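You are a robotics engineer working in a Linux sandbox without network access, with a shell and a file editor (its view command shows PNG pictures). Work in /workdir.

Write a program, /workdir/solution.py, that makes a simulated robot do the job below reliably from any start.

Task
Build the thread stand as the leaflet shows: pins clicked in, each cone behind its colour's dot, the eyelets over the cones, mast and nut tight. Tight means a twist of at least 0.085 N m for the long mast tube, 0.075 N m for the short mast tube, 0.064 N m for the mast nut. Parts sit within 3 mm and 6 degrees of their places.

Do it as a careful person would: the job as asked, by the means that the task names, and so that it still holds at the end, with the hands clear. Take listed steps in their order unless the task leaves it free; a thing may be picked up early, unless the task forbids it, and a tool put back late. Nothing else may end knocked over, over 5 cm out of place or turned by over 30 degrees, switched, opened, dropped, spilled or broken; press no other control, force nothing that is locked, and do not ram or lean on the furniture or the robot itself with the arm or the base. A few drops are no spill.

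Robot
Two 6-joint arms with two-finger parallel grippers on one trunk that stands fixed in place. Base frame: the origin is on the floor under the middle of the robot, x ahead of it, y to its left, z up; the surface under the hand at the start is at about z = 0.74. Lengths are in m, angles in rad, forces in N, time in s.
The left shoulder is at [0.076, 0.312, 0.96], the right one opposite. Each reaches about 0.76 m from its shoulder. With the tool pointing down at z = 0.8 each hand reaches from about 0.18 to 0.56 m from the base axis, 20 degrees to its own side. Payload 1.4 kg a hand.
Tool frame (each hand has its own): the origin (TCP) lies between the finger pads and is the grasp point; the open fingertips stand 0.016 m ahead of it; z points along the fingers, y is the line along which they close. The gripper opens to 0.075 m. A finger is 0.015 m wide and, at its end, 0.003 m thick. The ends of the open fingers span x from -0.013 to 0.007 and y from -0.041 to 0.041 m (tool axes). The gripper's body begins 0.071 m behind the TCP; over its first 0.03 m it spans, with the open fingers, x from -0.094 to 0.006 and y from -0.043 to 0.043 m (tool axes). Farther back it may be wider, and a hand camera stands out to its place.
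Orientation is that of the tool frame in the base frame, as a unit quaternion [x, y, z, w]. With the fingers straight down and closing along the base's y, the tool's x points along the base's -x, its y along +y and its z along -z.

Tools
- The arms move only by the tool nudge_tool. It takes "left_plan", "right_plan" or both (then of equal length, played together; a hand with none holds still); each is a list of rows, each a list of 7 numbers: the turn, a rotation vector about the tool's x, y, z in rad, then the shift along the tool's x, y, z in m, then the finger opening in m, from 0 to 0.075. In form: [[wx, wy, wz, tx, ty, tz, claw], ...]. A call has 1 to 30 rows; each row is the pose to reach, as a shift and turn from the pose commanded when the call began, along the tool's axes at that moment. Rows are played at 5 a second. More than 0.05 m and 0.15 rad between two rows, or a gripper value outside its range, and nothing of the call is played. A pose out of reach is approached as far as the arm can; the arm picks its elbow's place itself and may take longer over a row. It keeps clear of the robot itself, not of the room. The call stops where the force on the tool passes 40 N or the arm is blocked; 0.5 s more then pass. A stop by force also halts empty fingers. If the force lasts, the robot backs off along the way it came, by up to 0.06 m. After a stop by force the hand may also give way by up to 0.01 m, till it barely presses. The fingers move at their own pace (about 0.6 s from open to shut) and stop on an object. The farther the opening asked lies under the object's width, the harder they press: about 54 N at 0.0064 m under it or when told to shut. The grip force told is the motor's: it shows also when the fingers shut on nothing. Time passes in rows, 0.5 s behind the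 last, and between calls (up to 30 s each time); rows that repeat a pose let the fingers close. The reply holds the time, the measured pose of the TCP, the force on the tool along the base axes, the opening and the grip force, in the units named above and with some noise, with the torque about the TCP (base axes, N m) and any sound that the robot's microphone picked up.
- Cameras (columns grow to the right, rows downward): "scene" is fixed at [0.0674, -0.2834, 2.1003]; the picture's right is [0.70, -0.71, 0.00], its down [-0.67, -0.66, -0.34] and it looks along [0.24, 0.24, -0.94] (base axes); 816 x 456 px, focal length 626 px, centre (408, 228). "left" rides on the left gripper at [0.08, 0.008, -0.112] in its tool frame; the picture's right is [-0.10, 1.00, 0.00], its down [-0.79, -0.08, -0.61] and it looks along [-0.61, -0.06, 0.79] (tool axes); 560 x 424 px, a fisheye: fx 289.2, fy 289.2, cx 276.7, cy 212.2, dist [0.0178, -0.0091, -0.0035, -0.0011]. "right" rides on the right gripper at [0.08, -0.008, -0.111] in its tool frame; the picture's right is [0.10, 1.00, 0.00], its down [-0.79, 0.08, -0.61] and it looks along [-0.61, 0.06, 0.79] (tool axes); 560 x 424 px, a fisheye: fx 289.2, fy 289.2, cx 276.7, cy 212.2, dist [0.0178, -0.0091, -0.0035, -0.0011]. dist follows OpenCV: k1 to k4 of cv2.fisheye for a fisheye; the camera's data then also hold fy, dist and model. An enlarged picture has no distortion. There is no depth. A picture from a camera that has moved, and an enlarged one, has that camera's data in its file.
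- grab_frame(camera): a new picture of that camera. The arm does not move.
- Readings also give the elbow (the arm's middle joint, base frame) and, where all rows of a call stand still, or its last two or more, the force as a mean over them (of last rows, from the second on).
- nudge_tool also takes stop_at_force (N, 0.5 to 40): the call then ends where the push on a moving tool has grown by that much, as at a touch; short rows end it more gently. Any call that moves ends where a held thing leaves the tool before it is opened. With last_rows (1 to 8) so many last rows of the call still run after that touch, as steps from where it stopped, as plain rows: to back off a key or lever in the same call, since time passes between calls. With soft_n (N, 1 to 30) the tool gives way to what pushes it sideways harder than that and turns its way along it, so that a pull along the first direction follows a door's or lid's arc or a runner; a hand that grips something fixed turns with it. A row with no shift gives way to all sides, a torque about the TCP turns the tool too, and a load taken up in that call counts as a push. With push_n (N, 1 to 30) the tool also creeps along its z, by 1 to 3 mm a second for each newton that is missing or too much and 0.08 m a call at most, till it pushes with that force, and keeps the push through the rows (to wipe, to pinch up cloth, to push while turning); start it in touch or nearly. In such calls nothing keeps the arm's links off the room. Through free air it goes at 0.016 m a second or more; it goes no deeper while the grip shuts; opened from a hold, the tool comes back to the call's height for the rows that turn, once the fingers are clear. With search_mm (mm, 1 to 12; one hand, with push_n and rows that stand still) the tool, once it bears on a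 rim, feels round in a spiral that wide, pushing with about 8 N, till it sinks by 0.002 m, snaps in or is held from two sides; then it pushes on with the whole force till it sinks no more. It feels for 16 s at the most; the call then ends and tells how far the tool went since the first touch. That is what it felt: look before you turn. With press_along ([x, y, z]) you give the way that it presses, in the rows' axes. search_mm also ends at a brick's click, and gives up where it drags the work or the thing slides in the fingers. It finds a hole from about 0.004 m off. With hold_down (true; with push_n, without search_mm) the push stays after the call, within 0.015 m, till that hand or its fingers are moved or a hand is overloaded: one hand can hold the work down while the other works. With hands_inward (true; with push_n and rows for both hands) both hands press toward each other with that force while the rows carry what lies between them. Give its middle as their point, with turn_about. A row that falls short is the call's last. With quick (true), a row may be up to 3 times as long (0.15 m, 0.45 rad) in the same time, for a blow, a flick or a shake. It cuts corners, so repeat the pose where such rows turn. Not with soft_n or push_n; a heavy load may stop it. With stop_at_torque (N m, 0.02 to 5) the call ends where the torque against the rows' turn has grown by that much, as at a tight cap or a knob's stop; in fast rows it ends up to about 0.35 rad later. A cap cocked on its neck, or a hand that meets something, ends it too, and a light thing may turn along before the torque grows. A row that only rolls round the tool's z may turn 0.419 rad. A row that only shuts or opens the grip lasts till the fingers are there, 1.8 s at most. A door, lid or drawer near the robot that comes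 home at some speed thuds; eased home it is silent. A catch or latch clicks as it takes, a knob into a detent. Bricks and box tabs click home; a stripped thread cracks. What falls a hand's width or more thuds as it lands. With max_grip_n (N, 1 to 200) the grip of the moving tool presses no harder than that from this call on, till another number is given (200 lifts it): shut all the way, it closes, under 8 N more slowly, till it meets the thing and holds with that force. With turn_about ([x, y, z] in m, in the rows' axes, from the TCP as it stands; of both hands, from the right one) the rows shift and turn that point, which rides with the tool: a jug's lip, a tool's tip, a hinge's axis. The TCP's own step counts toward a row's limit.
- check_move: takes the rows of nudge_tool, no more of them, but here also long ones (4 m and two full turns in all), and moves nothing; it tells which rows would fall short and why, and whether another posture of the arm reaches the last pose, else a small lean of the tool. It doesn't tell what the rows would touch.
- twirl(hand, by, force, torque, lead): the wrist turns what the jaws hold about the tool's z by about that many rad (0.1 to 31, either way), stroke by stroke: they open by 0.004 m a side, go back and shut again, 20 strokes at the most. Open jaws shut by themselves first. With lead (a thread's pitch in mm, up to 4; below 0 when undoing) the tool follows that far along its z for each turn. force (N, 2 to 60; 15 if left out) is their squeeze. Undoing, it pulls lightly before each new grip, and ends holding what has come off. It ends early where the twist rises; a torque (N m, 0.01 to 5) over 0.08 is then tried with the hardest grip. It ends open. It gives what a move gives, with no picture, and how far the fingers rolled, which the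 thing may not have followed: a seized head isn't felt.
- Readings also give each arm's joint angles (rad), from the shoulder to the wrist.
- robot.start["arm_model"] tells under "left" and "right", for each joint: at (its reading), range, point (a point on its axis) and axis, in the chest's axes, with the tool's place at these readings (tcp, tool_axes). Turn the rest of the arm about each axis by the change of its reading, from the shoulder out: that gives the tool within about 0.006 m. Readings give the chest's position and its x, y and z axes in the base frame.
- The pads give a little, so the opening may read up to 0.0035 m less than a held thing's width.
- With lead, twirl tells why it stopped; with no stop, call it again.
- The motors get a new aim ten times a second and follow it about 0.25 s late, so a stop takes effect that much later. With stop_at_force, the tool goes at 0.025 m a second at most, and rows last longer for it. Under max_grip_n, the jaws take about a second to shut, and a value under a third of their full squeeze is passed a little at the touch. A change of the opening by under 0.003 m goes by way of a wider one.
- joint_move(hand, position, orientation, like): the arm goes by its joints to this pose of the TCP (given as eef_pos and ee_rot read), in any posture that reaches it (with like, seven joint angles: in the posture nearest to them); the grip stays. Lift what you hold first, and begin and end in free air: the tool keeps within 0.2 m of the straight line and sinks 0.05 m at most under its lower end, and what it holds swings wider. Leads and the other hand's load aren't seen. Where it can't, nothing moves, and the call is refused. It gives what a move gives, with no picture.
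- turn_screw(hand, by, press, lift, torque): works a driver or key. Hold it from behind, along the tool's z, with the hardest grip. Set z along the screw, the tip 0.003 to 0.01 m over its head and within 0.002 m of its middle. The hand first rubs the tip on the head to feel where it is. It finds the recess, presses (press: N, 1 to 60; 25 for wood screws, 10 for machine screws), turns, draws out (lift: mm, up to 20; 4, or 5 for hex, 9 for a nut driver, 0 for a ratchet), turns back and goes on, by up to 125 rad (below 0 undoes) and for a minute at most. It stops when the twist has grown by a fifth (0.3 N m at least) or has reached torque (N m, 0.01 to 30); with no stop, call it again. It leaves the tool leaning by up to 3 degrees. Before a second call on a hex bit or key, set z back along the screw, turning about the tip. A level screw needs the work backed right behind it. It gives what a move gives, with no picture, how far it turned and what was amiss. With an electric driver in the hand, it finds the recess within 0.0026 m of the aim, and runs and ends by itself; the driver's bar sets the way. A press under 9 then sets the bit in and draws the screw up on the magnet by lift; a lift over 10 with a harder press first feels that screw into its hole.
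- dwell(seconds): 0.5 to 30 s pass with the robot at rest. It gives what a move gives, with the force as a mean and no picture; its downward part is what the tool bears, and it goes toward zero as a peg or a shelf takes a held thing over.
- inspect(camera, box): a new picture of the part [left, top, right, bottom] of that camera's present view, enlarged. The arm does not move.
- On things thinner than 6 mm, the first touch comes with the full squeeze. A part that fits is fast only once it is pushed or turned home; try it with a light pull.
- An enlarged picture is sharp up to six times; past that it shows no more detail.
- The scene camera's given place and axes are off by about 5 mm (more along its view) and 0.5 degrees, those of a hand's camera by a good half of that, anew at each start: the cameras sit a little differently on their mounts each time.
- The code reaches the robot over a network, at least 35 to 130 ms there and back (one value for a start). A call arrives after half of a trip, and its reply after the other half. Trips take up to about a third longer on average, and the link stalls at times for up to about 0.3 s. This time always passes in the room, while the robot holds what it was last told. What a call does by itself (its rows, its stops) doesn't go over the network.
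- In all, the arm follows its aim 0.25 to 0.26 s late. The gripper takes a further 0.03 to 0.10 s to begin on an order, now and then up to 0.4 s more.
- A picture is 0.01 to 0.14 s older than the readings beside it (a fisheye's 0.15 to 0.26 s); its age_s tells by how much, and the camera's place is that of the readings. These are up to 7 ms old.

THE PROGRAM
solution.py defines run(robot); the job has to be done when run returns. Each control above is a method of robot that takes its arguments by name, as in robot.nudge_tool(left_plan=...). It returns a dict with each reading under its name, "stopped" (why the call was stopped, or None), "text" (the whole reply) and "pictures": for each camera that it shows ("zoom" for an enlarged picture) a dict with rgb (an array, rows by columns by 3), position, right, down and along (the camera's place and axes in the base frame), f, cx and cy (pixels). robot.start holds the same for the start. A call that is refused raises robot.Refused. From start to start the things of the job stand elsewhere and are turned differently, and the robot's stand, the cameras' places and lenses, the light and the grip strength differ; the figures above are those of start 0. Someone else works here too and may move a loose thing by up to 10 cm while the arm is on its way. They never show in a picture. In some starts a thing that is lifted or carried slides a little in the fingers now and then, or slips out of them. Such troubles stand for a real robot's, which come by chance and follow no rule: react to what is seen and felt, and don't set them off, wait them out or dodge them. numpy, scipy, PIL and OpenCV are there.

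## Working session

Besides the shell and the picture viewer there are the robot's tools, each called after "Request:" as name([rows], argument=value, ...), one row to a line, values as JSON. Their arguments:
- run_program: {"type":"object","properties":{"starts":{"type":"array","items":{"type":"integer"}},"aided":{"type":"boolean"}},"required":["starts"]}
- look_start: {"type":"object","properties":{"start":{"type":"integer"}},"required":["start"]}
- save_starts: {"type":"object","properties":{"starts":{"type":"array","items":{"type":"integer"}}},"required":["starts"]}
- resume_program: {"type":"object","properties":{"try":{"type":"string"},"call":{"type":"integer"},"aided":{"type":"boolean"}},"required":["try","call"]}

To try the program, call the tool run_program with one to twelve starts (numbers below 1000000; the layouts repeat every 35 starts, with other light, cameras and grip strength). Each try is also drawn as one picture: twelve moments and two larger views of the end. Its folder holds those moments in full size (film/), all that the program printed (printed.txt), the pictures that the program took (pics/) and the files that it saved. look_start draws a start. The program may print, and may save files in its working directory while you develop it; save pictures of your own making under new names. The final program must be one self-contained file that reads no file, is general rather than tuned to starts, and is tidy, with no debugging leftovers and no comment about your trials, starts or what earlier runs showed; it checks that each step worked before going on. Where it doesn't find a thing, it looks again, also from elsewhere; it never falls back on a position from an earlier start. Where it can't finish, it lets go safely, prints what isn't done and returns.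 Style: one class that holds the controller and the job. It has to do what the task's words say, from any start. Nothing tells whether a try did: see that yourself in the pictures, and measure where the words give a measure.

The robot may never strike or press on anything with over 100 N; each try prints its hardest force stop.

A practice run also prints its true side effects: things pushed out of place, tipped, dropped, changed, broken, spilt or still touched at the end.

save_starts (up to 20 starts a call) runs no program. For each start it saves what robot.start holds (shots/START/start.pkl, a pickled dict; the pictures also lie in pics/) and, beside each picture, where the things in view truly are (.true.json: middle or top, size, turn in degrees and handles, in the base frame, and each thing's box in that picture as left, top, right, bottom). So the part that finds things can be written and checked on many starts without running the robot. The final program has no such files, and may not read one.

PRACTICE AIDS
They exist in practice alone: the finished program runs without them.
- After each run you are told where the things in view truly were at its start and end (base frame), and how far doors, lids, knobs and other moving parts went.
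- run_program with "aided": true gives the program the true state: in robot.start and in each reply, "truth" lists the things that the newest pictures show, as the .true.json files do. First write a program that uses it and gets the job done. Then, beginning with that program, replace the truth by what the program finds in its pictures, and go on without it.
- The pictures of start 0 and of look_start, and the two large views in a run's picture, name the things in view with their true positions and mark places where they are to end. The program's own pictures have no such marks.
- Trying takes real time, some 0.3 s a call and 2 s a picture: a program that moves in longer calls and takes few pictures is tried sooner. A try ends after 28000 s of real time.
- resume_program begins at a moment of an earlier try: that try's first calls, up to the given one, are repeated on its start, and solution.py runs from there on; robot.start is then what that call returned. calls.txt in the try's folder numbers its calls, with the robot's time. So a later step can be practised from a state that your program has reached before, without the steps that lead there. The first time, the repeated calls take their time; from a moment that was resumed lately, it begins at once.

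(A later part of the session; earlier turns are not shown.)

```bash
cd /workdir; grep -v '>> ' runs/016_start4/out.txt | cut -c1-150; tail -1 runs/016_start4/calls.txt
```

```text
left [-2.4789  1.0103  0.0612 -1.9027 -0.5333 -2.2549] [-1.8 18.4  7.6 -0.7 -0.4 -0.1] [-0.   1.2  0.1]
right [-1.4092  0.2412  1.0888 -1.9744  1.2312 -1.8783] [-21.1   6.6   1.8  -1.   -0.1   0.2] [ 0.7  2.7 -4.1]
clear [30.  30.  22.1] 0.7602595292675799
at grasp t 38.4 tool [  44.9 -179.6   81.2] aim [  45. -180.   82.] F [1.2, -0.6, 0.0] T [0.0, 0.03, 0.04] gap 40.1 0.1 
shut t 39.8 tool [  45.2 -180.5   81. ] aim [  45. -180.   82.] F [-1.0, 0.3, -0.4] T [0.0, 0.0, -0.06] gap 15.8 52.0 
lifted t 41.3 tool [  42.8 -180.4  110. ] aim [  45. -180.  112.] F [0.0, -0.4, -2.5] T [0.0, -0.03, -0.01] gap 15.8 52.0 
model [  42.3 -180.    10.5] truth (array([  42. , -181. ,   10.5]), -90.0, 1)
   anchor right stud [0.1 0.8 0.6] 0.73 18
   anchor left stud [1.8 2.7 0.4] 0.48 24
   line_up 2 [-0.6 -0.5 -0.7] at [42.3 -2.4 24.1] axis [1.2 1.3] 0.43 166
truth (array([42. , -2. , 24.5]), -70.0, 1)
   lower 5.0 [-1.1 -0.7  5.4] [1.4, 1.1, 0.0] 
   lower 2.0 [ 1.  -0.4  3.9] [-1.3, -0.5, -0.7] 
   lower -2.0 [ 0.9 -0.2 -0.7] [0.6, 0.7, 0.1] 
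   lower -6.0 [ 1.7  2.7 -2. ] [0.4, 0.2, 4.5] 
   lower -10.0 [ 3.1  4.3 -5.4] [1.0, 0.2, 0.1] 
   lower -12.0 [ 2.1  1.2 -9.4] [1.0, 1.3, -0.3] 
truth (array([43. ,  0. ,  4.5]), -68.0, 0)
turned 105 t 64.8 tool [ 44.4  -2.3 103.3] aim [ 45.  -0. 100.] F [-3.4, -5.0, 2.6] T [0.28, -0.13, 0.04] gap 15.8 51.9 
turned 135 t 75.7 tool [ 45.3  -2.4 100.2] aim [ 45.  -0. 100.] F [1.7, 0.9, 1.3] T [0.18, 0.06, 0.0] gap 16.0 30.5 
turned 135 t 86.2 tool [ 44.8  -2.1 101.1] aim [ 45.  -0. 100.] F [-2.7, -4.9, 0.5] T [0.15, -0.16, 0.04] gap 15.7 29.9 
   truth (array([43. ,  0. ,  3.5]), -81.0, 0) 
turned 135 t 97.1 tool [44.5 -1.8 98.8] aim [ 45.  -0. 100.] F [-1.9, -5.0, 0.4] T [0.17, -0.07, 0.04] gap 15.9 31.1 
turned 135 t 108.1 tool [ 43.7  -0.9 100. ] aim [ 45.  -0. 100.] F [-2.0, -5.1, 0.3] T [0.09, 0.0, 0.05] gap 15.9 30.2 
turned 135 t 118.9 tool [44.3 -1.4 99.6] aim [ 45.  -0. 100.] F [-2.3, -4.9, 0.2] T [0.17, -0.05, 0.07] gap 15.8 30.5 
   truth (array([43. ,  0. ,  1.5]), -125.0, 0) 
turned 135 t 129.9 tool [44.2 -1.3 99.7] aim [ 45.  -0. 100.] F [-2.2, -5.1, 0.1] T [0.16, -0.07, 0.0] gap 16.0 30.1 
turned 135 t 140.8 tool [43.9 -0.9 99.3] aim [ 45.  -0. 100.] F [-2.3, -3.7, -1.1] T [0.08, 0.0, 0.03] gap 15.9 30.7 
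turned 26 t 149.3 tool [ 45.1   0.8 102. ] aim [ 45.1   0.8 102. ] F [-2.4, -0.4, 0.7] T [0.03, -0.02, -0.14] gap 15.7 30.4 stopped in row 4 (right ha
   opened t 150.5 tool [ 45.1   1.  102.1] aim [ 45.1   0.8 102. ] F [-1.2, -0.3, -0.5] T [0.01, -0.02, -0.01] gap 29.8 0.0 
   truth (array([43. ,  0. ,  0.5]), -60.0, 0) 
turned 7 t 154.5 tool [ 44.5   2.  101.3] aim [ 44.5   2.  101.3] F [-3.0, -0.3, -0.8] T [0.01, 0.03, -0.15] gap 15.9 30.2 stopped in row 3 (right han
   opened t 155.6 tool [ 44.4   2.4 101.7] aim [ 44.5   2.  101.3] F [-1.6, 0.4, -0.3] T [-0.01, -0.01, -0.02] gap 30.1 0.0 
   truth (array([43. ,  0. ,  0.5]), -65.0, 0) 
clear [25.6 17.2 15.7] 0.7872934237410811
at grasp t 165.2 tool [  45.4 -250.2   49.5] aim [  42.6 -252.    50.7] F [1.6, -0.1, -0.7] T [0.01, -0.01, -0.01] gap 36.0 0.0 
shut t 166.6 tool [  45.  -249.9   49.5] aim [  42.6 -252.    50.7] F [-1.2, 0.1, 0.4] T [0.04, -0.03, -0.05] gap 12.5 52.4 
lifted t 168.1 tool [  43.6 -249.9   78.6] aim [  42.6 -252.    80.7] F [-0.4, -0.1, -2.6] T [0.04, -0.02, 0.01] gap 12.5 52.0 
model [  43.1 -250.    11.1] truth (array([  43., -250.,   11.]), -90.0, 0)
   anchor right long tube [-0.4  0.1 -0.1] 0.62 46
   anchor left long tube [ 0.1 -0.1  0.5] 0.39 60
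   line_up 1 [-1.1 -1.4 -0.3] at [ 43.9  -0.4 134.8] axis [-0.2 -0.5] 0.44 66
truth (array([ 41.,  -3., 135.]), -89.0, 0)
   lower 5.0 [-0.6 -1.7  5. ] [-1.1, -0.4, -0.8] 
   lower 2.0 [-0.7 -1.   1.5] [-1.9, -0.3, -0.2] 
   lower -2.0 [ 0.3  0.1 -0.1] [-0.9, -0.5, 3.3] 
   lower -6.0 [ 3.4  3.9 -0.3] [0.5, 0.1, 6.7] 
   lower -10.0 [ 5.9  6.1 -1. ] [-0.2, -0.9, 8.6] 
truth (array([ 45.,   3., 127.]), -88.0, 6)
turned 96 t 190.0 tool [ 47.8  -1.9 186.4] aim [ 45.  -0. 183.] F [-0.1, -3.7, -0.9] T [-0.17, 0.11, 0.07] gap 12.5 52.0 
turned 125 t 200.5 tool [ 46.6  -1.2 183.2] aim [ 45.  -0. 183.] F [0.3, -3.3, 0.6] T [-0.16, 0.02, 0.04] gap 12.6 30.1 
turned 125 t 210.7 tool [ 44.8  -0.6 183.1] aim [ 45.  -0. 183.] F [0.7, -5.3, -0.1] T [-0.03, 0.03, 0.03] gap 13.0 30.9 
   truth (array([ 44.,   0., 118.]), -72.0, 0) 
turned 125 t 221.3 tool [ 46.   -0.5 183.7] aim [ 45.  -0. 183.] F [0.0, -4.1, 0.8] T [-0.05, 0.02, 0.03] gap 12.7 30.8 
turned 125 t 231.9 tool [ 47.   -1.7 183.8] aim [ 45.  -0. 183.] F [-0.8, -3.7, -0.6] T [-0.1, -0.07, 0.01] gap 12.8 30.8 
turned 125 t 241.9 tool [ 46.6  -1.2 183.7] aim [ 45.  -0. 183.] F [-0.7, -5.4, 0.6] T [-0.02, -0.03, 0.04] gap 12.6 31.0 
   truth (array([ 44.,   0., 116.]), -86.0, 0) 
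turned 125 t 252.7 tool [ 47.   -1.4 183.8] aim [ 45.  -0. 183.] F [-0.4, -4.9, 0.3] T [0.01, 0.07, 0.04] gap 12.6 27.3 
turned 125 t 263.3 tool [ 46.8  -1.4 184.7] aim [ 45.  -0. 183.] F [-1.5, -3.9, -0.4] T [-0.09, 0.01, 0.06] gap 12.9 29.8 
turned 108 t 273.7 tool [ 47.5  -1.8 183.5] aim [ 47.5  -1.8 183.5] F [2.1, 2.5, 2.0] T [-0.06, 0.1, -0.09] gap 12.9 30.5 stopped in row 15 (right han
   opened t 274.8 tool [ 47.3  -1.5 183. ] aim [ 47.5  -1.8 183.5] F [0.7, 1.6, 1.0] T [0.0, -0.01, -0.04] gap 27.8 0.1 
   truth (array([ 44.,   0., 115.]), -83.0, 0) 
turned 16 t 281.3 tool [ 46.9   2.7 184. ] aim [ 46.9   2.7 184. ] F [-3.0, -0.8, 0.5] T [0.02, -0.02, -0.11] gap 12.9 30.4 stopped in row 3 (right ha
   opened t 282.5 tool [ 46.4   3.2 184.2] aim [ 46.9   2.7 184. ] F [-1.7, 0.0, 0.6] T [0.02, -0.05, -0.02] gap 27.6 0.0 
   truth (array([ 44.,   0., 115.]), -91.0, 0) 
CHECKPOINT mast call 154 t 286.9
clear [27.5 24.9  8.4] 0.7394705779693815
at grasp t 301.1 tool [-98.3   5.8   6.4] aim [-100.3    3.1    9.7] F [1.1, -0.8, 0.1] T [0.0, 0.03, 0.0] gap 35.9 0.2 
shut t 302.5 tool [-98.4   5.7   6.5] aim [-100.3    3.1    9.7] F [1.4, -0.9, -0.2] T [0.01, 0.01, -0.02] gap 18.8 51.8 
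lifted t 304.1 tool [-98.9   7.6  35.8] aim [-100.3    3.1   39.7] F [0.9, 0.1, -1.0] T [-0.03, -0.01, 0.0] gap 18.8 51.4 
model [-97.5   1.9  19.2] truth (array([-119.,    2.,   18.]), -90.0, 3)
   anchor left short tube [-2.1  0.3 -0.6] 0.22 7
   anchor right short tube [ 1.7 -0.6 -0.5] 0.55 38
   line_up 1 [-2.4  0.6 -0.3] at [ 38.5  -3.3 230. ] axis [-0.9 -0.6] 0.48 86
truth (array([ 15.,   1., 232.]), -90.0, 3)
   lower 5.0 [1.8 1.1 7.8] [-1.4, 0.4, -0.5] 
   lower 2.0 [0.1 1.4 3.9] [1.0, 0.1, 1.0] 
   lower -2.0 [ 0.6  1.2 -0.1] [1.0, -1.2, -0.1] 
   lower -6.0 [ 1.2 -0.9 -2.2] [-2.0, 1.1, 1.2] 
   lower -12.0 [ 0.5 -2.5 -3.5] [1.3, 1.7, 8.8] 
   lower -18.0 [  1.8  -2.6 -11.7] [1.7, -1.0, 1.2] 
   lower -23.0 [  2.8  -1.5 -19.2] [4.2, -3.5, -0.5] 
   lower -27.0 [  2.1  -1.8 -22.5] [3.6, -2.4, 1.7] 
truth (array([ 24.,   1., 197.]), -91.0, 3)
truth (array([ 24.,   0., 195.]), -91.0, 0)
CHECKPOINT arm_on call 182 t 324.1
clear [ 8.1  3.9 -2.6] 0.7638722523654851
at grasp t 334.4 tool [ 66.3 294.9   3.4] aim [ 45.1 301.1 -14.5] F [3.5, 1.0, 10.5] T [0.07, 0.52, 0.01] gap 43.5 0.0 
shut t 335.8 tool [ 60.9 295.5  -0.5] aim [ 45.1 301.1 -14.5] F [1.5, -1.0, 7.9] T [-0.05, -0.02, 0.02] gap 22.9 51.9 
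lifted t 337.3 tool [ 45.9 297.2  13.6] aim [ 45.1 301.1  10.5] F [0.2, 0.1, -2.0] T [-0.01, -0.03, -0.02] gap 22.9 51.9 
model [ 45.9 294.2  -4. ] truth (array([ 41., 294.,  -6.]), -170.0, 4)
   anchor left short tube [ 0.7 -1.8  1.7] 0.41 21
   line_up 1 [-0.   2.  -2.6] at [ 50.7  16.1 231.6] axis [2.2 0.8] 0.79 29
truth (array([ 47.,  16., 233.]), -102.0, 3)
   lower 5.0 [ 5.7 16.1 12.6] [-2.8, 1.2, -1.3] 
   lower 2.0 [ 5.7 16.  12.7] [-1.1, 3.3, -1.9] 
   lower -1.0 [ 5.7 16.  12.7] [-1.4, 2.8, -0.2] 
   lower -3.0 [ 5.7 16.  12.7] [-2.7, 1.3, -1.4] 
   lower -5.0 [ 5.8 16.  12.7] [-1.6, 2.9, -0.7] 
   lower -7.0 [ 5.8 16.  12.7] [-2.0, 1.6, -1.3] 
   lower -9.0 [ 5.8 16.  12.7] [-1.4, 1.3, -1.0] 
truth (array([ 47.,  16., 233.]), -102.0, 3)
CHECKPOINT nut_on call 203 t 352.5
203 352.5 s nudge_tool
```

```bash
cd /workdir && ls -la . src && cat build.sh && wc -l src/*.py *.py
```

```text
.:
total 332992
drwxr-xr-x  8 agent agent      4096 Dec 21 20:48 .
drwxr-xr-x 22 root  root       4096 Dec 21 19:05 ..
drwxr-xr-x  2 agent agent      4096 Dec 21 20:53 __pycache__
-rw-r--r--  1 agent agent      2126 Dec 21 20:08 an.py
-rwxr-xr-x  1 agent agent        54 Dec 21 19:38 build.sh
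-rw-r--r--  1 agent agent      2035 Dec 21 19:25 cam.py
-rw-r--r--  1 agent agent     46367 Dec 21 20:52 core.py
-rw-r--r--  1 agent agent      1854 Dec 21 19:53 dev.py
-rw-r--r--  1 agent agent       475 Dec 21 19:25 e1.py
-rw-r--r--  1 agent agent      2455 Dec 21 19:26 e2.py
-rw-r--r--  1 agent agent      2294 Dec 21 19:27 e3.py
-rw-r--r--  1 agent agent      2638 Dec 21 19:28 e4.py
-rw-r--r--  1 agent agent      1009 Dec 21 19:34 e5.py
-rw-r--r--  1 agent agent      1269 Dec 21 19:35 e6.py
-rw-r--r--  1 agent agent      1694 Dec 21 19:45 e7.py
-rw-r--r--  1 agent agent       602 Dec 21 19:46 e8.py
-rw-r--r--  1 agent agent      5004 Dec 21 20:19 exp.py
-rw-r--r--  1 agent agent       907 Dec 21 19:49 f1.py
-rw-r--r--  1 agent agent      2441 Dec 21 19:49 f2.py
-rw-r--r--  1 agent agent       772 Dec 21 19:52 f3.py
-rw-r--r--  1 agent agent       415 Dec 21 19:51 g1.py
-rw-r--r--  1 agent agent       472 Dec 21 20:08 h1.py
-rw-r--r--  1 agent agent       376 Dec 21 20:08 h2.py
-rw-r--r--  1 agent agent       974 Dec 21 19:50 k1.py
-rw-r--r--  1 agent agent      2276 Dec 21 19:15 kin.py
-rw-r--r--  1 agent agent      1417 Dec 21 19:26 marks.py
-rw-r--r--  1 agent agent       514 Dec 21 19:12 mont.py
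drwxr-xr-x  2 agent agent      4096 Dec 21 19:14 pics
-rw-r--r--  1 agent agent 105844694 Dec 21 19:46 placed.pkl
drwxr-xr-x 19 agent agent      4096 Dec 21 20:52 runs
-rw-r--r--  1 agent agent 117516567 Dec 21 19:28 sets.pkl
drwxr-xr-x 37 agent agent      4096 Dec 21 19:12 shots
-rw-r--r--  1 agent agent      1815 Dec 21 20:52 solution.py
drwxr-xr-x  2 agent agent      4096 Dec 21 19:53 src
drwxr-xr-x  3 agent agent      4096 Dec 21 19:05 start0
-rw-r--r--  1 agent agent       687 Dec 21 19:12 tab.py
-rw-r--r--  1 agent agent       767 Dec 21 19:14 tile.py
-rw-r--r--  1 agent agent       885 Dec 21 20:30 v1.py
-rw-r--r--  1 agent agent       860 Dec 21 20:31 v2.py
-rw-r--r--  1 agent agent       762 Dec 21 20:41 v3.py
-rw-r--r--  1 agent agent       550 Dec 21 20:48 v4.py
-rw-r--r--  1 agent agent       239 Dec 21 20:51 v5.py
-rw-r--r--  1 agent agent 117401672 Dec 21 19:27 views.pkl

src:
total 64
drwxr-xr-x 2 agent agent  4096 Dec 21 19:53 .
drwxr-xr-x 8 agent agent  4096 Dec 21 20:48 ..
-rw-r--r-- 1 agent agent  8714 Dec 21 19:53 a_geom.py
-rw-r--r-- 1 agent agent  5514 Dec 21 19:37 b_marks.py
-rw-r--r-- 1 agent agent 12627 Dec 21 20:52 c_shapes.py
-rw-r--r-- 1 agent agent 19512 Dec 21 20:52 m_class.py
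#!/bin/bash
cd /workdir; cat src/[a-z]_*.py > core.py
   207 src/a_geom.py
   110 src/b_marks.py
   224 src/c_shapes.py
   363 src/m_class.py
    32 an.py
    37 cam.py
   904 core.py
    33 dev.py
    10 e1.py
    46 e2.py
    41 e3.py
    50 e4.py
    16 e5.py
    24 e6.py
    31 e7.py
    11 e8.py
    77 exp.py
    17 f1.py
    42 f2.py
    16 f3.py
     9 g1.py
     8 h1.py
     6 h2.py
    20 k1.py
    47 kin.py
    28 marks.py
    11 mont.py
    28 solution.py
    13 tab.py
    15 tile.py
    14 v1.py
    12 v2.py
    13 v3.py
    10 v4.py
     5 v5.py
  2530 total
```

```bash
cd /workdir && cat src/a_geom.py src/b_marks.py
```

```text
"""Builds the thread stand with two soft arms and their hand cameras.

Everything is worked out in the frame of the stand's base plate: the origin is the middle of
the row of holes, on the plate's top; x points away from the dots and z up.
"""
import functools
import itertools
from types import SimpleNamespace as Record

import cv2
import numpy as np
from scipy.optimize import least_squares
from scipy.ndimage import gaussian_filter1d
from scipy.spatial import ConvexHull
from scipy.spatial.distance import cdist
from scipy.spatial.transform import Rotation

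SIDES = ('left', 'right')
OTHER = {'left': 'right', 'right': 'left'}
UP = np.array([0.0, 0.0, 1.0])
DEG = np.pi / 180
OPEN = 0.075


# ---------------------------------------------------------------- poses

def unit(v):
    v = np.asarray(v, float)
    return v / (np.linalg.norm(v, axis=-1, keepdims=True) + 1e-12)


def spin(vector):
    return Rotation.from_rotvec(vector).as_matrix()


def spin_of(matrix):
    return Rotation.from_matrix(matrix).as_rotvec()


def about(axis, angle):
    """Rotation matrices about coordinate axis 0, 1 or 2, for any array of angles."""
    angle = np.asarray(angle, float)
    i, j = (axis + 1) % 3, (axis + 2) % 3
    out = np.zeros(angle.shape + (3, 3))
    out[..., axis, axis] = 1
    out[..., i, i] = out[..., j, j] = np.cos(angle)
    out[..., j, i] = np.sin(angle)
    out[..., i, j] = -out[..., j, i]
    return out


def pose(place=(0, 0, 0), turn=np.eye(3)):
    place, turn = np.asarray(place, float), np.asarray(turn, float)
    out = np.zeros(np.broadcast_shapes(place.shape[:-1], turn.shape[:-2]) + (4, 4))
    out[..., :3, :3], out[..., :3, 3], out[..., 3, 3] = turn, place, 1
    return out


def inverse(frame):
    turn = np.swapaxes(frame[..., :3, :3], -1, -2)
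    return pose(-(turn @ frame[..., :3, 3:])[..., 0], turn)


def carry(frame, points):
    """Points given in a frame (or in a stack of frames), in that frame's parent."""
    points = np.asarray(points, float)
    if points.ndim == 1:
        return frame[..., :3, :3] @ points + frame[..., :3, 3]
    return points @ np.swapaxes(frame[..., :3, :3], -1, -2) + frame[..., None, :3, 3]


def shifted(frame, by):
    return pose(frame[..., :3, 3] + by, frame[..., :3, :3])


def swung(frame, centre, angle):
    """A frame turned about the vertical through a point."""
    turn = about(2, angle)
    return pose(centre - turn @ centre, turn) @ frame


def leaning(heading, lean):
    """Tool orientation: fingers down, then leaned toward a heading; they close level."""
    return about(2, heading) @ about(1, np.pi - np.asarray(lean))


def apart(a, b):
    """Distance and angle between two poses."""
    return (np.linalg.norm(a[..., :3, 3] - b[..., :3, 3], axis=-1),
            np.linalg.norm(spin_of(np.swapaxes(a[..., :3, :3], -1, -2) @ b[..., :3, :3]), axis=-1))


def between(a, b, shares):
    shares = np.asarray(shares, float)[:, None]
    turn = spin_of(b[:3, :3] @ a[:3, :3].T)
    return pose(a[:3, 3] + shares * (b[:3, 3] - a[:3, 3]), spin(shares * turn) @ a[:3, :3])


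# ---------------------------------------------------------------- the arm's links

def links_of(start, side):
    """Link lengths and joint limits, from the arm model put into its zero posture."""
    model, joints = start['arm_model'][side], [0, 1, 3, 4, 5, 6]
    at, limits, points, axes = (np.array(model[k], float)[joints] for k in ('at', 'range', 'point', 'axis'))
    zero = np.array([0, 0, 0, 0, np.pi / 2, 0])
    frame, where, ways = pose(start['chest position'], np.array(start['chest axes']).T), [], []
    for point, axis, angle in zip(points, unit(axes), zero - at):
        where.append(carry(frame, point))
        ways.append(frame[:3, :3] @ axis)
        turn = spin(axis * angle)
        frame = frame @ pose(point - turn @ point, turn)
    signs = np.sign([way[k] for way, k in zip(ways, (2, 1, 1, 1, 0, 2))])
    wrist = np.array([where[5][0], where[5][1], where[4][2]])
    flat = np.array([1, 0, 1])
    return Record(foot=np.array([*where[0][:2], where[1][2]]), shoulder=where[1][0] - where[0][0],
                  upper=(where[2] - where[1]) * flat, fore=(where[3] - where[2]) * flat,
                  neck=(wrist - where[3]) * flat, hand=carry(frame, model['tcp']) - wrist,
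                  limits=np.sort((limits - zero[:, None]) * signs[:, None], axis=1))


def forward(links, q, joints=False):
    """Tool poses for joint angles; with joints, also shoulder, elbow and both wrist points."""
    q = np.asarray(q, float)
    plane, pitch = about(2, q[..., 0]), np.cumsum(q[..., 1:4], axis=-1)
    chain = [links.foot + plane[..., 0] * links.shoulder]
    for k, link in enumerate((links.upper, links.fore, links.neck)):
        turn = plane @ about(1, pitch[..., k])
        chain.append(chain[-1] + turn @ link)
    turn = turn @ about(0, q[..., 4]) @ about(2, q[..., 5])
    tool = pose(chain[-1] + turn @ links.hand, turn)
    return (tool, np.stack(chain, axis=-2)) if joints else tool


def backward(links, tool):
    """Joint angles for tool poses, and the room left to the nearest limit (negative: out of reach)."""
    wrist = tool[..., :3, 3] - tool[..., :3, :3] @ links.hand - links.foot
    heading = np.arctan2(wrist[..., 1], wrist[..., 0])
    local = about(2, -heading) @ tool[..., :3, :3]
    pitch = np.arctan2(local[..., 0, 2], local[..., 2, 2]) % (2 * np.pi)
    wag = np.arcsin(np.clip(-local[..., 1, 2], -1, 1))
    roll = np.arctan2(local[..., 1, 0], local[..., 1, 1])
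    neck = about(1, pitch) @ links.neck
    out = np.hypot(wrist[..., 0], wrist[..., 1]) - links.shoulder - neck[..., 0]
    rise = wrist[..., 2] - neck[..., 2]
    a, b, span = np.linalg.norm(links.upper), np.linalg.norm(links.fore), np.hypot(out, rise)
    bend = np.arccos(np.clip((span ** 2 - a * a - b * b) / (2 * a * b), -1, 1))
    lift = np.arctan2(out, rise) - np.arctan2(b * np.sin(bend), a + b * np.cos(bend))
    upper, fore = (np.arctan2(link[0], link[2]) for link in (links.upper, links.fore))
    shoulder, elbow = lift - upper, bend - fore + upper
    q = np.stack([heading, shoulder, elbow, pitch - shoulder - elbow, wag, roll], axis=-1)
    room = np.minimum(q - links.limits[:, 0], links.limits[:, 1] - q).min(axis=-1)
    room = np.minimum(room, np.where(span < a + b, bend - 0.25, -0.25 + 5 * (a + b - span)))
    return q, np.minimum(room, 3 * (np.hypot(wrist[..., 0], wrist[..., 1]) - 0.1))


# ---------------------------------------------------------------- cameras

def to_pixels(view, local):
    """Pixels of points given in the camera's own axes."""
    if view.bend is None:
        return local[..., :2] / np.maximum(local[..., 2:], 1e-4) * view.f + view.centre
    off = np.hypot(local[..., 0], local[..., 1]) + 1e-12
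    angle = np.minimum(np.arctan2(off, local[..., 2]), 1.45)
    return local[..., :2] * (angle * np.polyval(view.bend, angle ** 2) / off * view.f)[..., None] + view.centre


def project(view, points):
    return to_pixels(view, (np.asarray(points) - view.pose[:3, 3]) @ view.pose[:3, :3])


def local_rays(view, pixels):
    flat = (np.asarray(pixels, float) - view.centre) / view.f
    if view.bend is None:
        return unit(np.concatenate([flat, np.ones_like(flat[..., :1])], axis=-1))
    off = angle = np.linalg.norm(flat, axis=-1, keepdims=True) + 1e-12
    for _ in range(6):
        angle = off / np.polyval(view.bend, angle ** 2)
    return np.concatenate([flat * np.sin(angle) / off, np.cos(angle)], axis=-1)


def rays(view, pixels):
    return local_rays(view, pixels) @ view.pose[:3, :3].T


def on_level(view, pixels, height):
    way = rays(view, pixels)
    return view.pose[:3, 3] + way * (height - view.pose[2, 3]) / np.minimum(way[..., 2:], -1e-3)


def in_picture(view, pixels, margin=3):
    size = np.array(view.rgb.shape[1::-1])
    inside = ((pixels > margin) & (pixels < size - 1 - margin)).all(axis=-1)
    return inside if view.bend is None else inside & (np.linalg.norm(pixels - view.centre, axis=-1) < view.f - margin)


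def sample(image, pixels):
    """An image's values at a two-dimensional array of pixels."""
    pixels = np.asarray(pixels, np.float32)
    return cv2.remap(image, pixels[..., 0], pixels[..., 1], cv2.INTER_LINEAR, borderMode=cv2.BORDER_REPLICATE)


def view_of(picture):
    axes = np.array([picture['right'], picture['down'], picture['along']], float).T
    bend = np.r_[np.asarray(picture['dist'])[::-1], 1] if picture.get('model') == 'fisheye' else None
    return Record(rgb=np.asarray(picture['rgb'], np.float32), f=float(picture['f']), bend=bend,
                  centre=np.array([picture['cx'], picture['cy']], float) - 0.5,
                  told=pose(picture['position'], Rotation.from_matrix(axes).as_matrix()))


# ---------------------------------------------------------------- the base plate's marks

COLOURS = ('yellow', 'green', 'red', 'blue')
HOLES = np.array([[0.0, 0.065 * k, 0.0] for k in (1.5, 0.5, -0.5, -1.5)])
MARKS = np.vstack([HOLES - [0.036, 0, 0], HOLES])
MARK_KINDS = COLOURS + ('hole',) * 4
MARK_RADII = (0.006,) * 4 + (0.004,) * 4


def colour_name(share):
    """Names a spot by its red, green and blue as shares of the white around it."""
    red, green, blue = share
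    if max(share) - min(share) < 0.1:
        return 'hole'
    if red > max(0.7, blue + 0.2) and green > blue + 0.15:
        return 'yellow'
    if red > max(green + 0.1, blue):
        return 'red'
    if blue > max(green, red + 0.1):
        return 'blue'
    return 'green' if green > red else 'hole'


def spots(rgb, size):
    """Spots up to size pixels wide on plain white: middle, colour name, area and roundness."""
    pale = cv2.GaussianBlur(rgb.min(axis=2), (0, 0), 0.6)
    ground = cv2.morphologyEx(pale, cv2.MORPH_CLOSE, np.ones((size, size), np.uint8))
    count, labels, boxes, _ = cv2.connectedComponentsWithStats(((pale < 0.72 * ground) & (ground > 70)).astype(np.uint8))
    found = []
    for label, (x, y, w, h, area) in enumerate(boxes[1:count], 1):
        rim = 4 + min(w, h) // 9
        if area < max(4, 0.4 * w * h) or min(x, y, pale.shape[1] - x - w, pale.shape[0] - y - h) < rim:
            continue
        window = np.s_[y - rim:y + h + rim, x - rim:x + w + rim]
        inside, patch = labels[window] == label, rgb[window]
        away = cv2.distanceTransform((~inside).astype(np.uint8), cv2.DIST_L2, 3)
        ring = patch[(away > rim / 2 - 0.1) & (away < rim - 0.5)]
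        white = np.median(ring, axis=0)
        if white.min() < max(70, 0.7 * white.max()) or np.percentile(ring.min(axis=1), 10) < 0.8 * white.min():
            continue
        dark = np.maximum(1 - (patch / white).min(axis=2), 1e-3)
        core = inside & (dark >= np.percentile(dark[inside], 50))
        weight = np.clip((dark / np.median(dark[core]) - 0.2) / 0.6, 0, 1) * (away < rim / 2)
        grid = np.mgrid[window][::-1].reshape(2, -1)
        widths = np.linalg.eigvalsh(np.cov(grid, aweights=weight.ravel()))
        found.append(Record(at=grid @ weight.ravel() / weight.sum(), area=weight.sum(),
                            kind=colour_name(np.median(patch[core] / white, axis=0)),
                            round=np.sqrt(max(widths[0], 0) / widths[1])))
    return found


def plate_in(view, height):
    """The plate's pose in a view's frame, from the pattern of its marks alone; None if not there."""
    found = spots(view.rgb, 41)
    if len(found) < 6:
        return None
    places = on_level(view, np.array([s.at for s in found]), height)[:, :2] @ [1, 1j]
    marks, alike = MARKS[:, :2] @ [1, 1j], np.array([[s.kind == kind for s in found] for kind in MARK_KINDS])
    best, answer = 4.5, None
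    for a, b in itertools.combinations(range(4), 2):
        for i, j in itertools.product(np.flatnonzero(alike[a]), np.flatnonzero(alike[b])):
            scale = (places[j] - places[i]) / (marks[b] - marks[a])
            origin = places[i] - scale * marks[a]
            miss = (np.abs((origin + scale * marks)[:, None] - places) + ~alike).min(axis=1)
            score = np.clip(1.2 - miss / 0.012, 0, 1).sum()
            if 0.8 < abs(scale) < 1.25 and score > best:
                best, answer = score, pose([origin.real, origin.imag, height], about(2, np.angle(scale)))
    return answer


def match_marks(view):
    """Pairs marks with spots where the camera's pose may be off by several degrees."""
    found = spots(view.rgb, 41)
    if len(found) < 5:
        return [], None
    pixels = np.array([s.at for s in found])
    seen, due = rays(view, pixels), unit(MARKS - view.pose[:3, 3])
    alike = np.array([[s.kind == kind for s in found] for kind in MARK_KINDS])
    best, answer = 3.5, ([], None)
    for (a, i), (b, j) in itertools.combinations(np.argwhere(alike & (due @ seen.T > np.cos(0.15))), 2):
        if a == b or i == j:
            continue
        turn = Rotation.align_vectors(due[[a, b]], seen[[i, j]])[0]
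        miss = np.linalg.norm(due[:, None] - turn.apply(seen), axis=2) + ~alike
        score = np.clip(1 - miss.min(axis=1) / 0.04, 0, 1).sum()
        if score > best and turn.magnitude() < 0.16:
            hits = np.flatnonzero(miss.min(axis=1) < 0.03)
            best, answer = score, (list(hits), pixels[miss[hits].argmin(axis=1)])
    return answer


def measure_marks(view, wanted):
    """The pixels of those wanted marks that show whole near where they are due."""
    step, half = 0.0004, 40
    grid = np.pad((np.mgrid[:2 * half + 1, :2 * half + 1][::-1].transpose(1, 2, 0) - half) * step, ((0, 0), (0, 0), (0, 1)))
    hits, pixels = [], []
    for k in wanted:
        sight = MARKS[k] - view.pose[:3, 3]
        size = 2 * MARK_RADII[k] * view.f * -sight[2] / (sight @ sight)
        if size < 2.5 or not in_picture(view, project(view, MARKS[k] + grid[20:61:40, 20:61:40])).all():
            continue
        for spot in spots(sample(view.rgb, project(view, MARKS[k] + grid)), 51):
            off = np.r_[(spot.at - half) * step, 0]
            share = spot.area * step ** 2 / (np.pi * MARK_RADII[k] ** 2)
            if spot.kind == MARK_KINDS[k] and 0.75 < share < 1.4 and spot.round > 0.8 and np.linalg.norm(off) < 0.007:
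                hits.append(k)
                pixels.append(project(view, MARKS[k] + off))
    return hits, np.array(pixels)
```

```bash
cd /workdir && cat src/c_shapes.py
```

```text
# ---------------------------------------------------------------- shapes (given in mm, kept in m)

def turned(profile, at=(0, 0)):
    """A convex piece turned about z from (height, radius) pairs: its corners, finely and coarsely."""
    def corners(count, swell):
        angles = np.arange(count) * 2 * np.pi / count
        return np.array([[at[0] + swell * r * np.cos(a), at[1] + swell * r * np.sin(a), z] for z, r in profile for a in angles])
    ends = (profile[0], profile[-1])
    fine, slope = corners(40, 1.0), (ends[1][1] - ends[0][1]) / (ends[1][0] - ends[0][0])
    bulge = max(r - ends[0][1] - slope * (z - ends[0][0]) for z, r in profile)
    profile = [(z, r + bulge) for z, r in ends]
    return fine, corners(12, 1.02)


def block(xs, ys, zs):
    return (np.array(list(itertools.product(xs, ys, zs)), float),) * 2


def faces_of(corners):
    """The planes that bound a convex piece, always fourteen of them."""
    planes = ConvexHull(np.asarray(corners, float) / 1000).equations
    return np.resize(planes[np.unique(planes.round(4) + 0.0, axis=0, return_index=True)[1]], (14, 4))


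def shape_of(*pieces, **more):
    """A shape's solid pieces, and points along its edges with the two faces that meet there."""
    edges = []
    for number, (corners, _) in enumerate(pieces):
        hull = ConvexHull(corners / 1000)
        for a, neighbours in enumerate(hull.neighbors):
            for b in neighbours[neighbours > a]:
                one, two = hull.equations[[a, b], :3]
                if one @ two < 0.9999:
                    start, end = hull.points[np.intersect1d(hull.simplices[a], hull.simplices[b])]
                    count = max(1, round(np.linalg.norm(end - start) / 0.002))
                    edges += [[*start + (end - start) * (k + 0.5) / count, *unit(end - start), *one, *two, number,
                               np.linalg.norm(end - start) / count] for k in range(count)]
    edges, corners = np.array(edges), np.vstack([piece[0] for piece in pieces]) / 1000
    cloud = edges[np.unique(np.rint(edges[:, :3] / 0.006), axis=0, return_index=True)[1], :3]
    return Record(cloud=cloud, points=edges[:, :3], along=edges[:, 3:6], faces=(edges[:, 6:9], edges[:, 9:12]), piece=edges[:, 12].astype(int),
                  lengths=edges[:, 13], solids=np.array([faces_of(piece[1]) for piece in pieces]), corners=corners,
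                  middle=(corners.min(axis=0) + corners.max(axis=0)) / 2, height=corners[:, 2].max(), **more)


EYELET_REACH, ARM_HALF = 0.045, 0.108
SHAPES = {
    'stud': shape_of(turned([(0, 5), (13, 5), (14, 4)]), shade=0),
    'long tube': shape_of(turned([(0, 8.4), (115, 8.4)]), turned([(115, 3.8), (125.7, 3.8), (127, 2.8)]), shade=0),
    'short tube': shape_of(turned([(0, 7), (80, 7)]), turned([(80, 2.8), (102.7, 2.8), (104, 2)]), shade=0),
    'pin': shape_of(turned([(0, 2.8), (1.2, 4), (11, 4)]), turned([(11, 7.5), (14, 7.5)]),
                    turned([(14, 4), (95.2, 4), (97, 2.2)]), shade=0),
    'holder': shape_of(turned([(0, 19), (2, 19), (33, 14.6), (34, 13.6)]), shade=1),
    'cone': shape_of(turned([(0, 22), (6, 22)]), turned([(6, 25), (9, 26), (87, 18.5), (90, 16.5)]),
                     turned([(90, 12), (100, 11)]), shade=0),
    'nut': shape_of(turned([(0, 10), (2, 12), (13, 12), (14, 11)]), shade=1),
    'arm': shape_of(turned([(0, 9), (14, 9)]), block((-6, 6), (-108, -6), (3, 11)), block((-6, 6), (6, 108), (3, 11)),
                    *(turned([(5.5, 6), (8.5, 6)], (-45, y)) for y in HOLES[:, 1] * 1000), shade=0),
}


STUD = np.array([0.045, 0.0, 0.0])


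def solids_at(solids, frame):
    normals = solids[..., :3] @ frame[:3, :3].T
    return np.concatenate([normals, solids[..., 3:] - normals @ frame[:3, 3:]], axis=-1)


def outside(solids, points):
    """How far points lie outside the nearest of some solids (negative: inside)."""
    planes = solids.reshape(-1, 4)
    heights = points @ planes[:, :3].T + planes[:, 3]
    return heights.reshape(heights.shape[:-1] + solids.shape[:2]).max(axis=-1).min(axis=-1)


BOARD, TABLE = -0.018, -0.029
BENCH = shape_of(block((-190, 110), (-320, 320), (-29, -18)), block((-48, 58), (-136, 136), (-18, 0)))
GROUND = np.vstack([BENCH.solids, [faces_of(block((-900, 900), (-900, 900), (-200, -29))[0])]])


def wedge(*sections):
    """The corners of a piece of a finger, from sections given as (z, back edge, thickness)."""
    return np.array([(x, y, z) for z, back, thick in sections for x in (7, back) for y in (0, thick)], float)


FINGER = [wedge((16, -7, 3.5), (-15, -30, 10)), wedge((-15, -30, 10), (-35, -64, 28)), wedge((-35, -64, 28), (-45, -92, 30), (-56, -92, 30))]
BODY = [block(*spans)[0] for spans in (((-94, 7), (-48, 48), (-55, -90)), ((-74, -14), (-30, 30), (-90, -200)),
                                       ((-14, 70), (-12, 12), (-112, -135)), ((66, 100), (-22, 22), (-104, -140)))]
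FINGERTIPS = shape_of(*[((wedge((17, -6.4, 2.3), (-14, -29.5, 8.2)).clip(None, [6, 99, 99]) + [-1, 38.5, 0]) * [1, sign, 1],) * 2
                        for sign in (1, -1)], shade=1)
FINGERTIPS.lengths[FINGERTIPS.points[:, 2] < -0.0135] = 0


HAND_BALLS = np.array([(0, 0, -5, 45), (-20, 22, -55, 40), (-20, -22, -55, 40), (-65, 22, -60, 40), (-65, -22, -60, 40),
                       (-44, 0, -120, 35), (-44, 0, -160, 35), (20, 0, -123, 20), (50, 0, -123, 20), (83, 0, -122, 25)]) / 1000


@functools.lru_cache(maxsize=None)
def gripper_at(gap_mm):
    pieces = [(piece + [0, gap_mm / 2, 0]) * [1, sign, 1] for piece in FINGER for sign in (1, -1)] + BODY
    return Record(solids=np.array([faces_of(piece) for piece in pieces]), corners=np.vstack(pieces) / 1000)


def gripper(gap):
    """The fingers and the gripper's body in the tool's frame, as solids and as their corners."""
    return gripper_at(int(round(gap * 1000)))


def blocked(solids, eye, points, swell, through=1.0):
    """Which solids stand between the eye and each point (through above 1: also behind it)."""
    start = solids[..., :3] @ eye + solids[..., 3] - swell
    rate = np.einsum('skd,nd->nsk', solids[..., :3], points - eye)
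    cross = -start / np.where(np.abs(rate) < 1e-9, 1e-9, rate)
    enter = np.where(rate <= -1e-9, cross, 0).max(axis=2)
    return enter < np.minimum(np.where(rate > -1e-9, cross, through).min(axis=2), through)


# ---------------------------------------------------------------- fitting outlines to pictures

def outline(shape, frame, view, screens):
    """A shape's outline where the view shows it: points, pixels, and the outward direction there."""
    eye = carry(inverse(frame), view.pose[:3, 3])
    sight = eye - shape.points
    keep = np.flatnonzero(((sight * shape.faces[0]).sum(axis=1) > 0) != ((sight * shape.faces[1]).sum(axis=1) > 0))
    own = blocked(shape.solids, eye, shape.points[keep], 0.0003, 3.0)
    own[np.arange(len(keep)), shape.piece[keep]] = False
    keep = keep[~own.any(axis=1)]
    points = carry(frame, shape.points[keep])
    pixels = project(view, points)
    along = project(view, points + 0.001 * shape.along[keep] @ frame[:3, :3].T) - pixels
    outward = project(view, points + 0.001 * (shape.faces[0] + shape.faces[1])[keep] @ frame[:3, :3].T) - pixels
    normals = unit(along[:, ::-1] * [1, -1])
    normals *= np.sign((normals * outward).sum(axis=1, keepdims=True))
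    scale = view.f / np.linalg.norm(sight[keep], axis=1)
    weights = np.minimum(np.linalg.norm(along, axis=1) * shape.lengths[keep] * 1000 / np.maximum(3, 0.002 * scale), 1)
    shown = in_picture(view, pixels, 6) & ((points - view.pose[:3, 3]) @ view.pose[:3, 2] > 0.02)
    if len(screens) and shown.any():
        shown[shown] = ~blocked(screens, view.pose[:3, 3], points[shown], 0.0012, 0.985).any(axis=1)
    return Record(points=points[shown], pixels=pixels[shown], normals=normals[shown], weights=weights[shown], scale=scale[shown])


def edge_strength(view, pixels, normals, reach, shade):
    """How much of an edge lies at each half pixel along the normals, from 0 to 1.
    With shade 1 only edges that grow brighter outward count."""
    offsets = np.arange(-2 * reach - 2, 2 * reach + 3) / 2
    line = pixels[:, None] + normals[:, None] * offsets[:, None]
    side = normals[:, None, ::-1] * [1, -1]
    strip = np.log(sum(sample(view.rgb, line + k * side) for k in (-1, 0, 1)) / 3 + 25)
    slope = gaussian_filter1d(strip, 1.6 if view.bend is not None else 2.4, axis=1, order=1, mode='nearest')[:, 2:-2] * 2
    size = np.sqrt((slope ** 2).mean(axis=2) + 3 * slope.var(axis=2))
    if shade:
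        size *= slope.mean(axis=2) * shade > 0
    ridge = np.maximum(size - gaussian_filter1d(size, 3, axis=1, mode='nearest'), 0)
    return ridge / (0.008 + cv2.dilate(ridge, np.ones((1, 9), np.uint8))) * np.tanh(size / (0.12 if shade else 0.05)) ** 0.5


def best_shift(strength, slopes, weights, search):
    """The parameters (in units of their spreads) that lay most outline points on edges.
    slopes tells by how many pixels each of them moves each point along its normal."""
    rows, half = np.arange(len(strength)), strength.shape[1] // 2
    offsets = (np.arange(strength.shape[1]) - half) / 2
    count, starts = slopes.shape[1], np.zeros((1, slopes.shape[1]))
    if search:
        spread = np.linalg.norm(slopes, axis=1).mean()
        wide = cv2.dilate(strength, np.ones((1, 2 * int(1 + spread / 4) + 1), np.uint8))
        tries = np.random.default_rng(0).normal(size=(3000, count)) * np.linspace(0.2, 1.3, 3000)[:, None]
        cells = np.clip(np.rint(2 * tries @ slopes.T).astype(int) + half, 0, 2 * half)
        order = np.argsort(0.5 * (tries ** 2).sum(axis=1) - wide[rows, cells] @ weights)
        for shift in tries[order[:60]]:
            if len(starts) < 7 and np.abs((starts - shift) @ slopes.T).mean(axis=1).min() > 1 + spread / 6:
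                starts = np.vstack([starts, shift])
    best = None
    for shift in starts:
        for width in (3, 2, 1.5, 1, 1, 0.8, 0.8) if search else (1.5, 1, 1, 0.8, 0.8, 0.8):
            due = slopes @ shift
            pull = strength * np.exp(-0.5 * ((offsets - due[:, None]) / width) ** 2)
            mass = pull.sum(axis=1) + 1e-9
            trust = weights * mass / (mass + 0.7)
            grip = slopes.T @ (slopes * trust[:, None]) / width ** 2 + np.eye(count)
            target = due + 1.4 * (pull @ offsets / mass - due)
            shift = np.linalg.solve(grip, slopes.T @ (trust * target) / width ** 2)
        hits = (strength * (np.abs(offsets - (slopes @ shift)[:, None]) < 0.8)).max(axis=1)
        score = hits @ weights - 0.5 * shift @ shift
        if best is None or score > best.score:
            best = Record(shift=shift, score=score, share=hits @ weights / weights.sum(), grip=grip)
    return best


def fit_shape(shape, frame, sights, moves):
    """Fits a shape's pose to views. sights holds (view, solids that may hide it); moves holds the ways
    the pose may be off, each a shift and a turn about the shape's middle of a likely size.
    Gives the pose, the share of the outline that lies on edges, and how much outline was seen."""
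    moves = np.array(moves, float)
    best = Record(frame=frame, share=0.0, seen=0.0, score=0.0)
    for search in (True, False):
        middle, parts = carry(frame, shape.middle), []
        for view, screens in sights:
            line = outline(shape, frame, view, screens)
            if line.weights.sum() > 3:
                moved = line.points + 0.01 * (moves[:, None, :3] + np.cross(moves[:, None, 3:], line.points - middle))
                line.slopes = (100 * (project(view, moved) - line.pixels) * line.normals).sum(axis=2).T
                parts.append((view, line))
        if not parts:
            return best
        slopes = np.vstack([np.c_[line.slopes, np.outer(line.scale * (0.0005 if shape.shade else 0.0002), np.eye(len(parts))[k])]
                            for k, (_, line) in enumerate(parts)])
        reach = int(np.clip(2.5 * np.linalg.norm(slopes, axis=1).max(), 6, 70)) if search else 6
        strength = np.vstack([edge_strength(view, line.pixels, line.normals, reach, shape.shade) for view, line in parts])
        weights = np.concatenate([line.weights for _, line in parts])
        best = best_shift(strength, slopes, weights, search)
        step = best.shift[:len(moves)] @ moves
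        frame = pose(middle + step[:3], spin(step[3:])) @ pose(-middle) @ frame
        best.frame, best.seen = frame, weights.sum()
    return best


def slides(*sizes):
    return [[*np.eye(3)[k] * size, 0, 0, 0] for k, size in enumerate(sizes) if size]


def tilts(*sizes):
    return [[0, 0, 0, *np.eye(3)[k] * size] for k, size in enumerate(sizes) if size]
```

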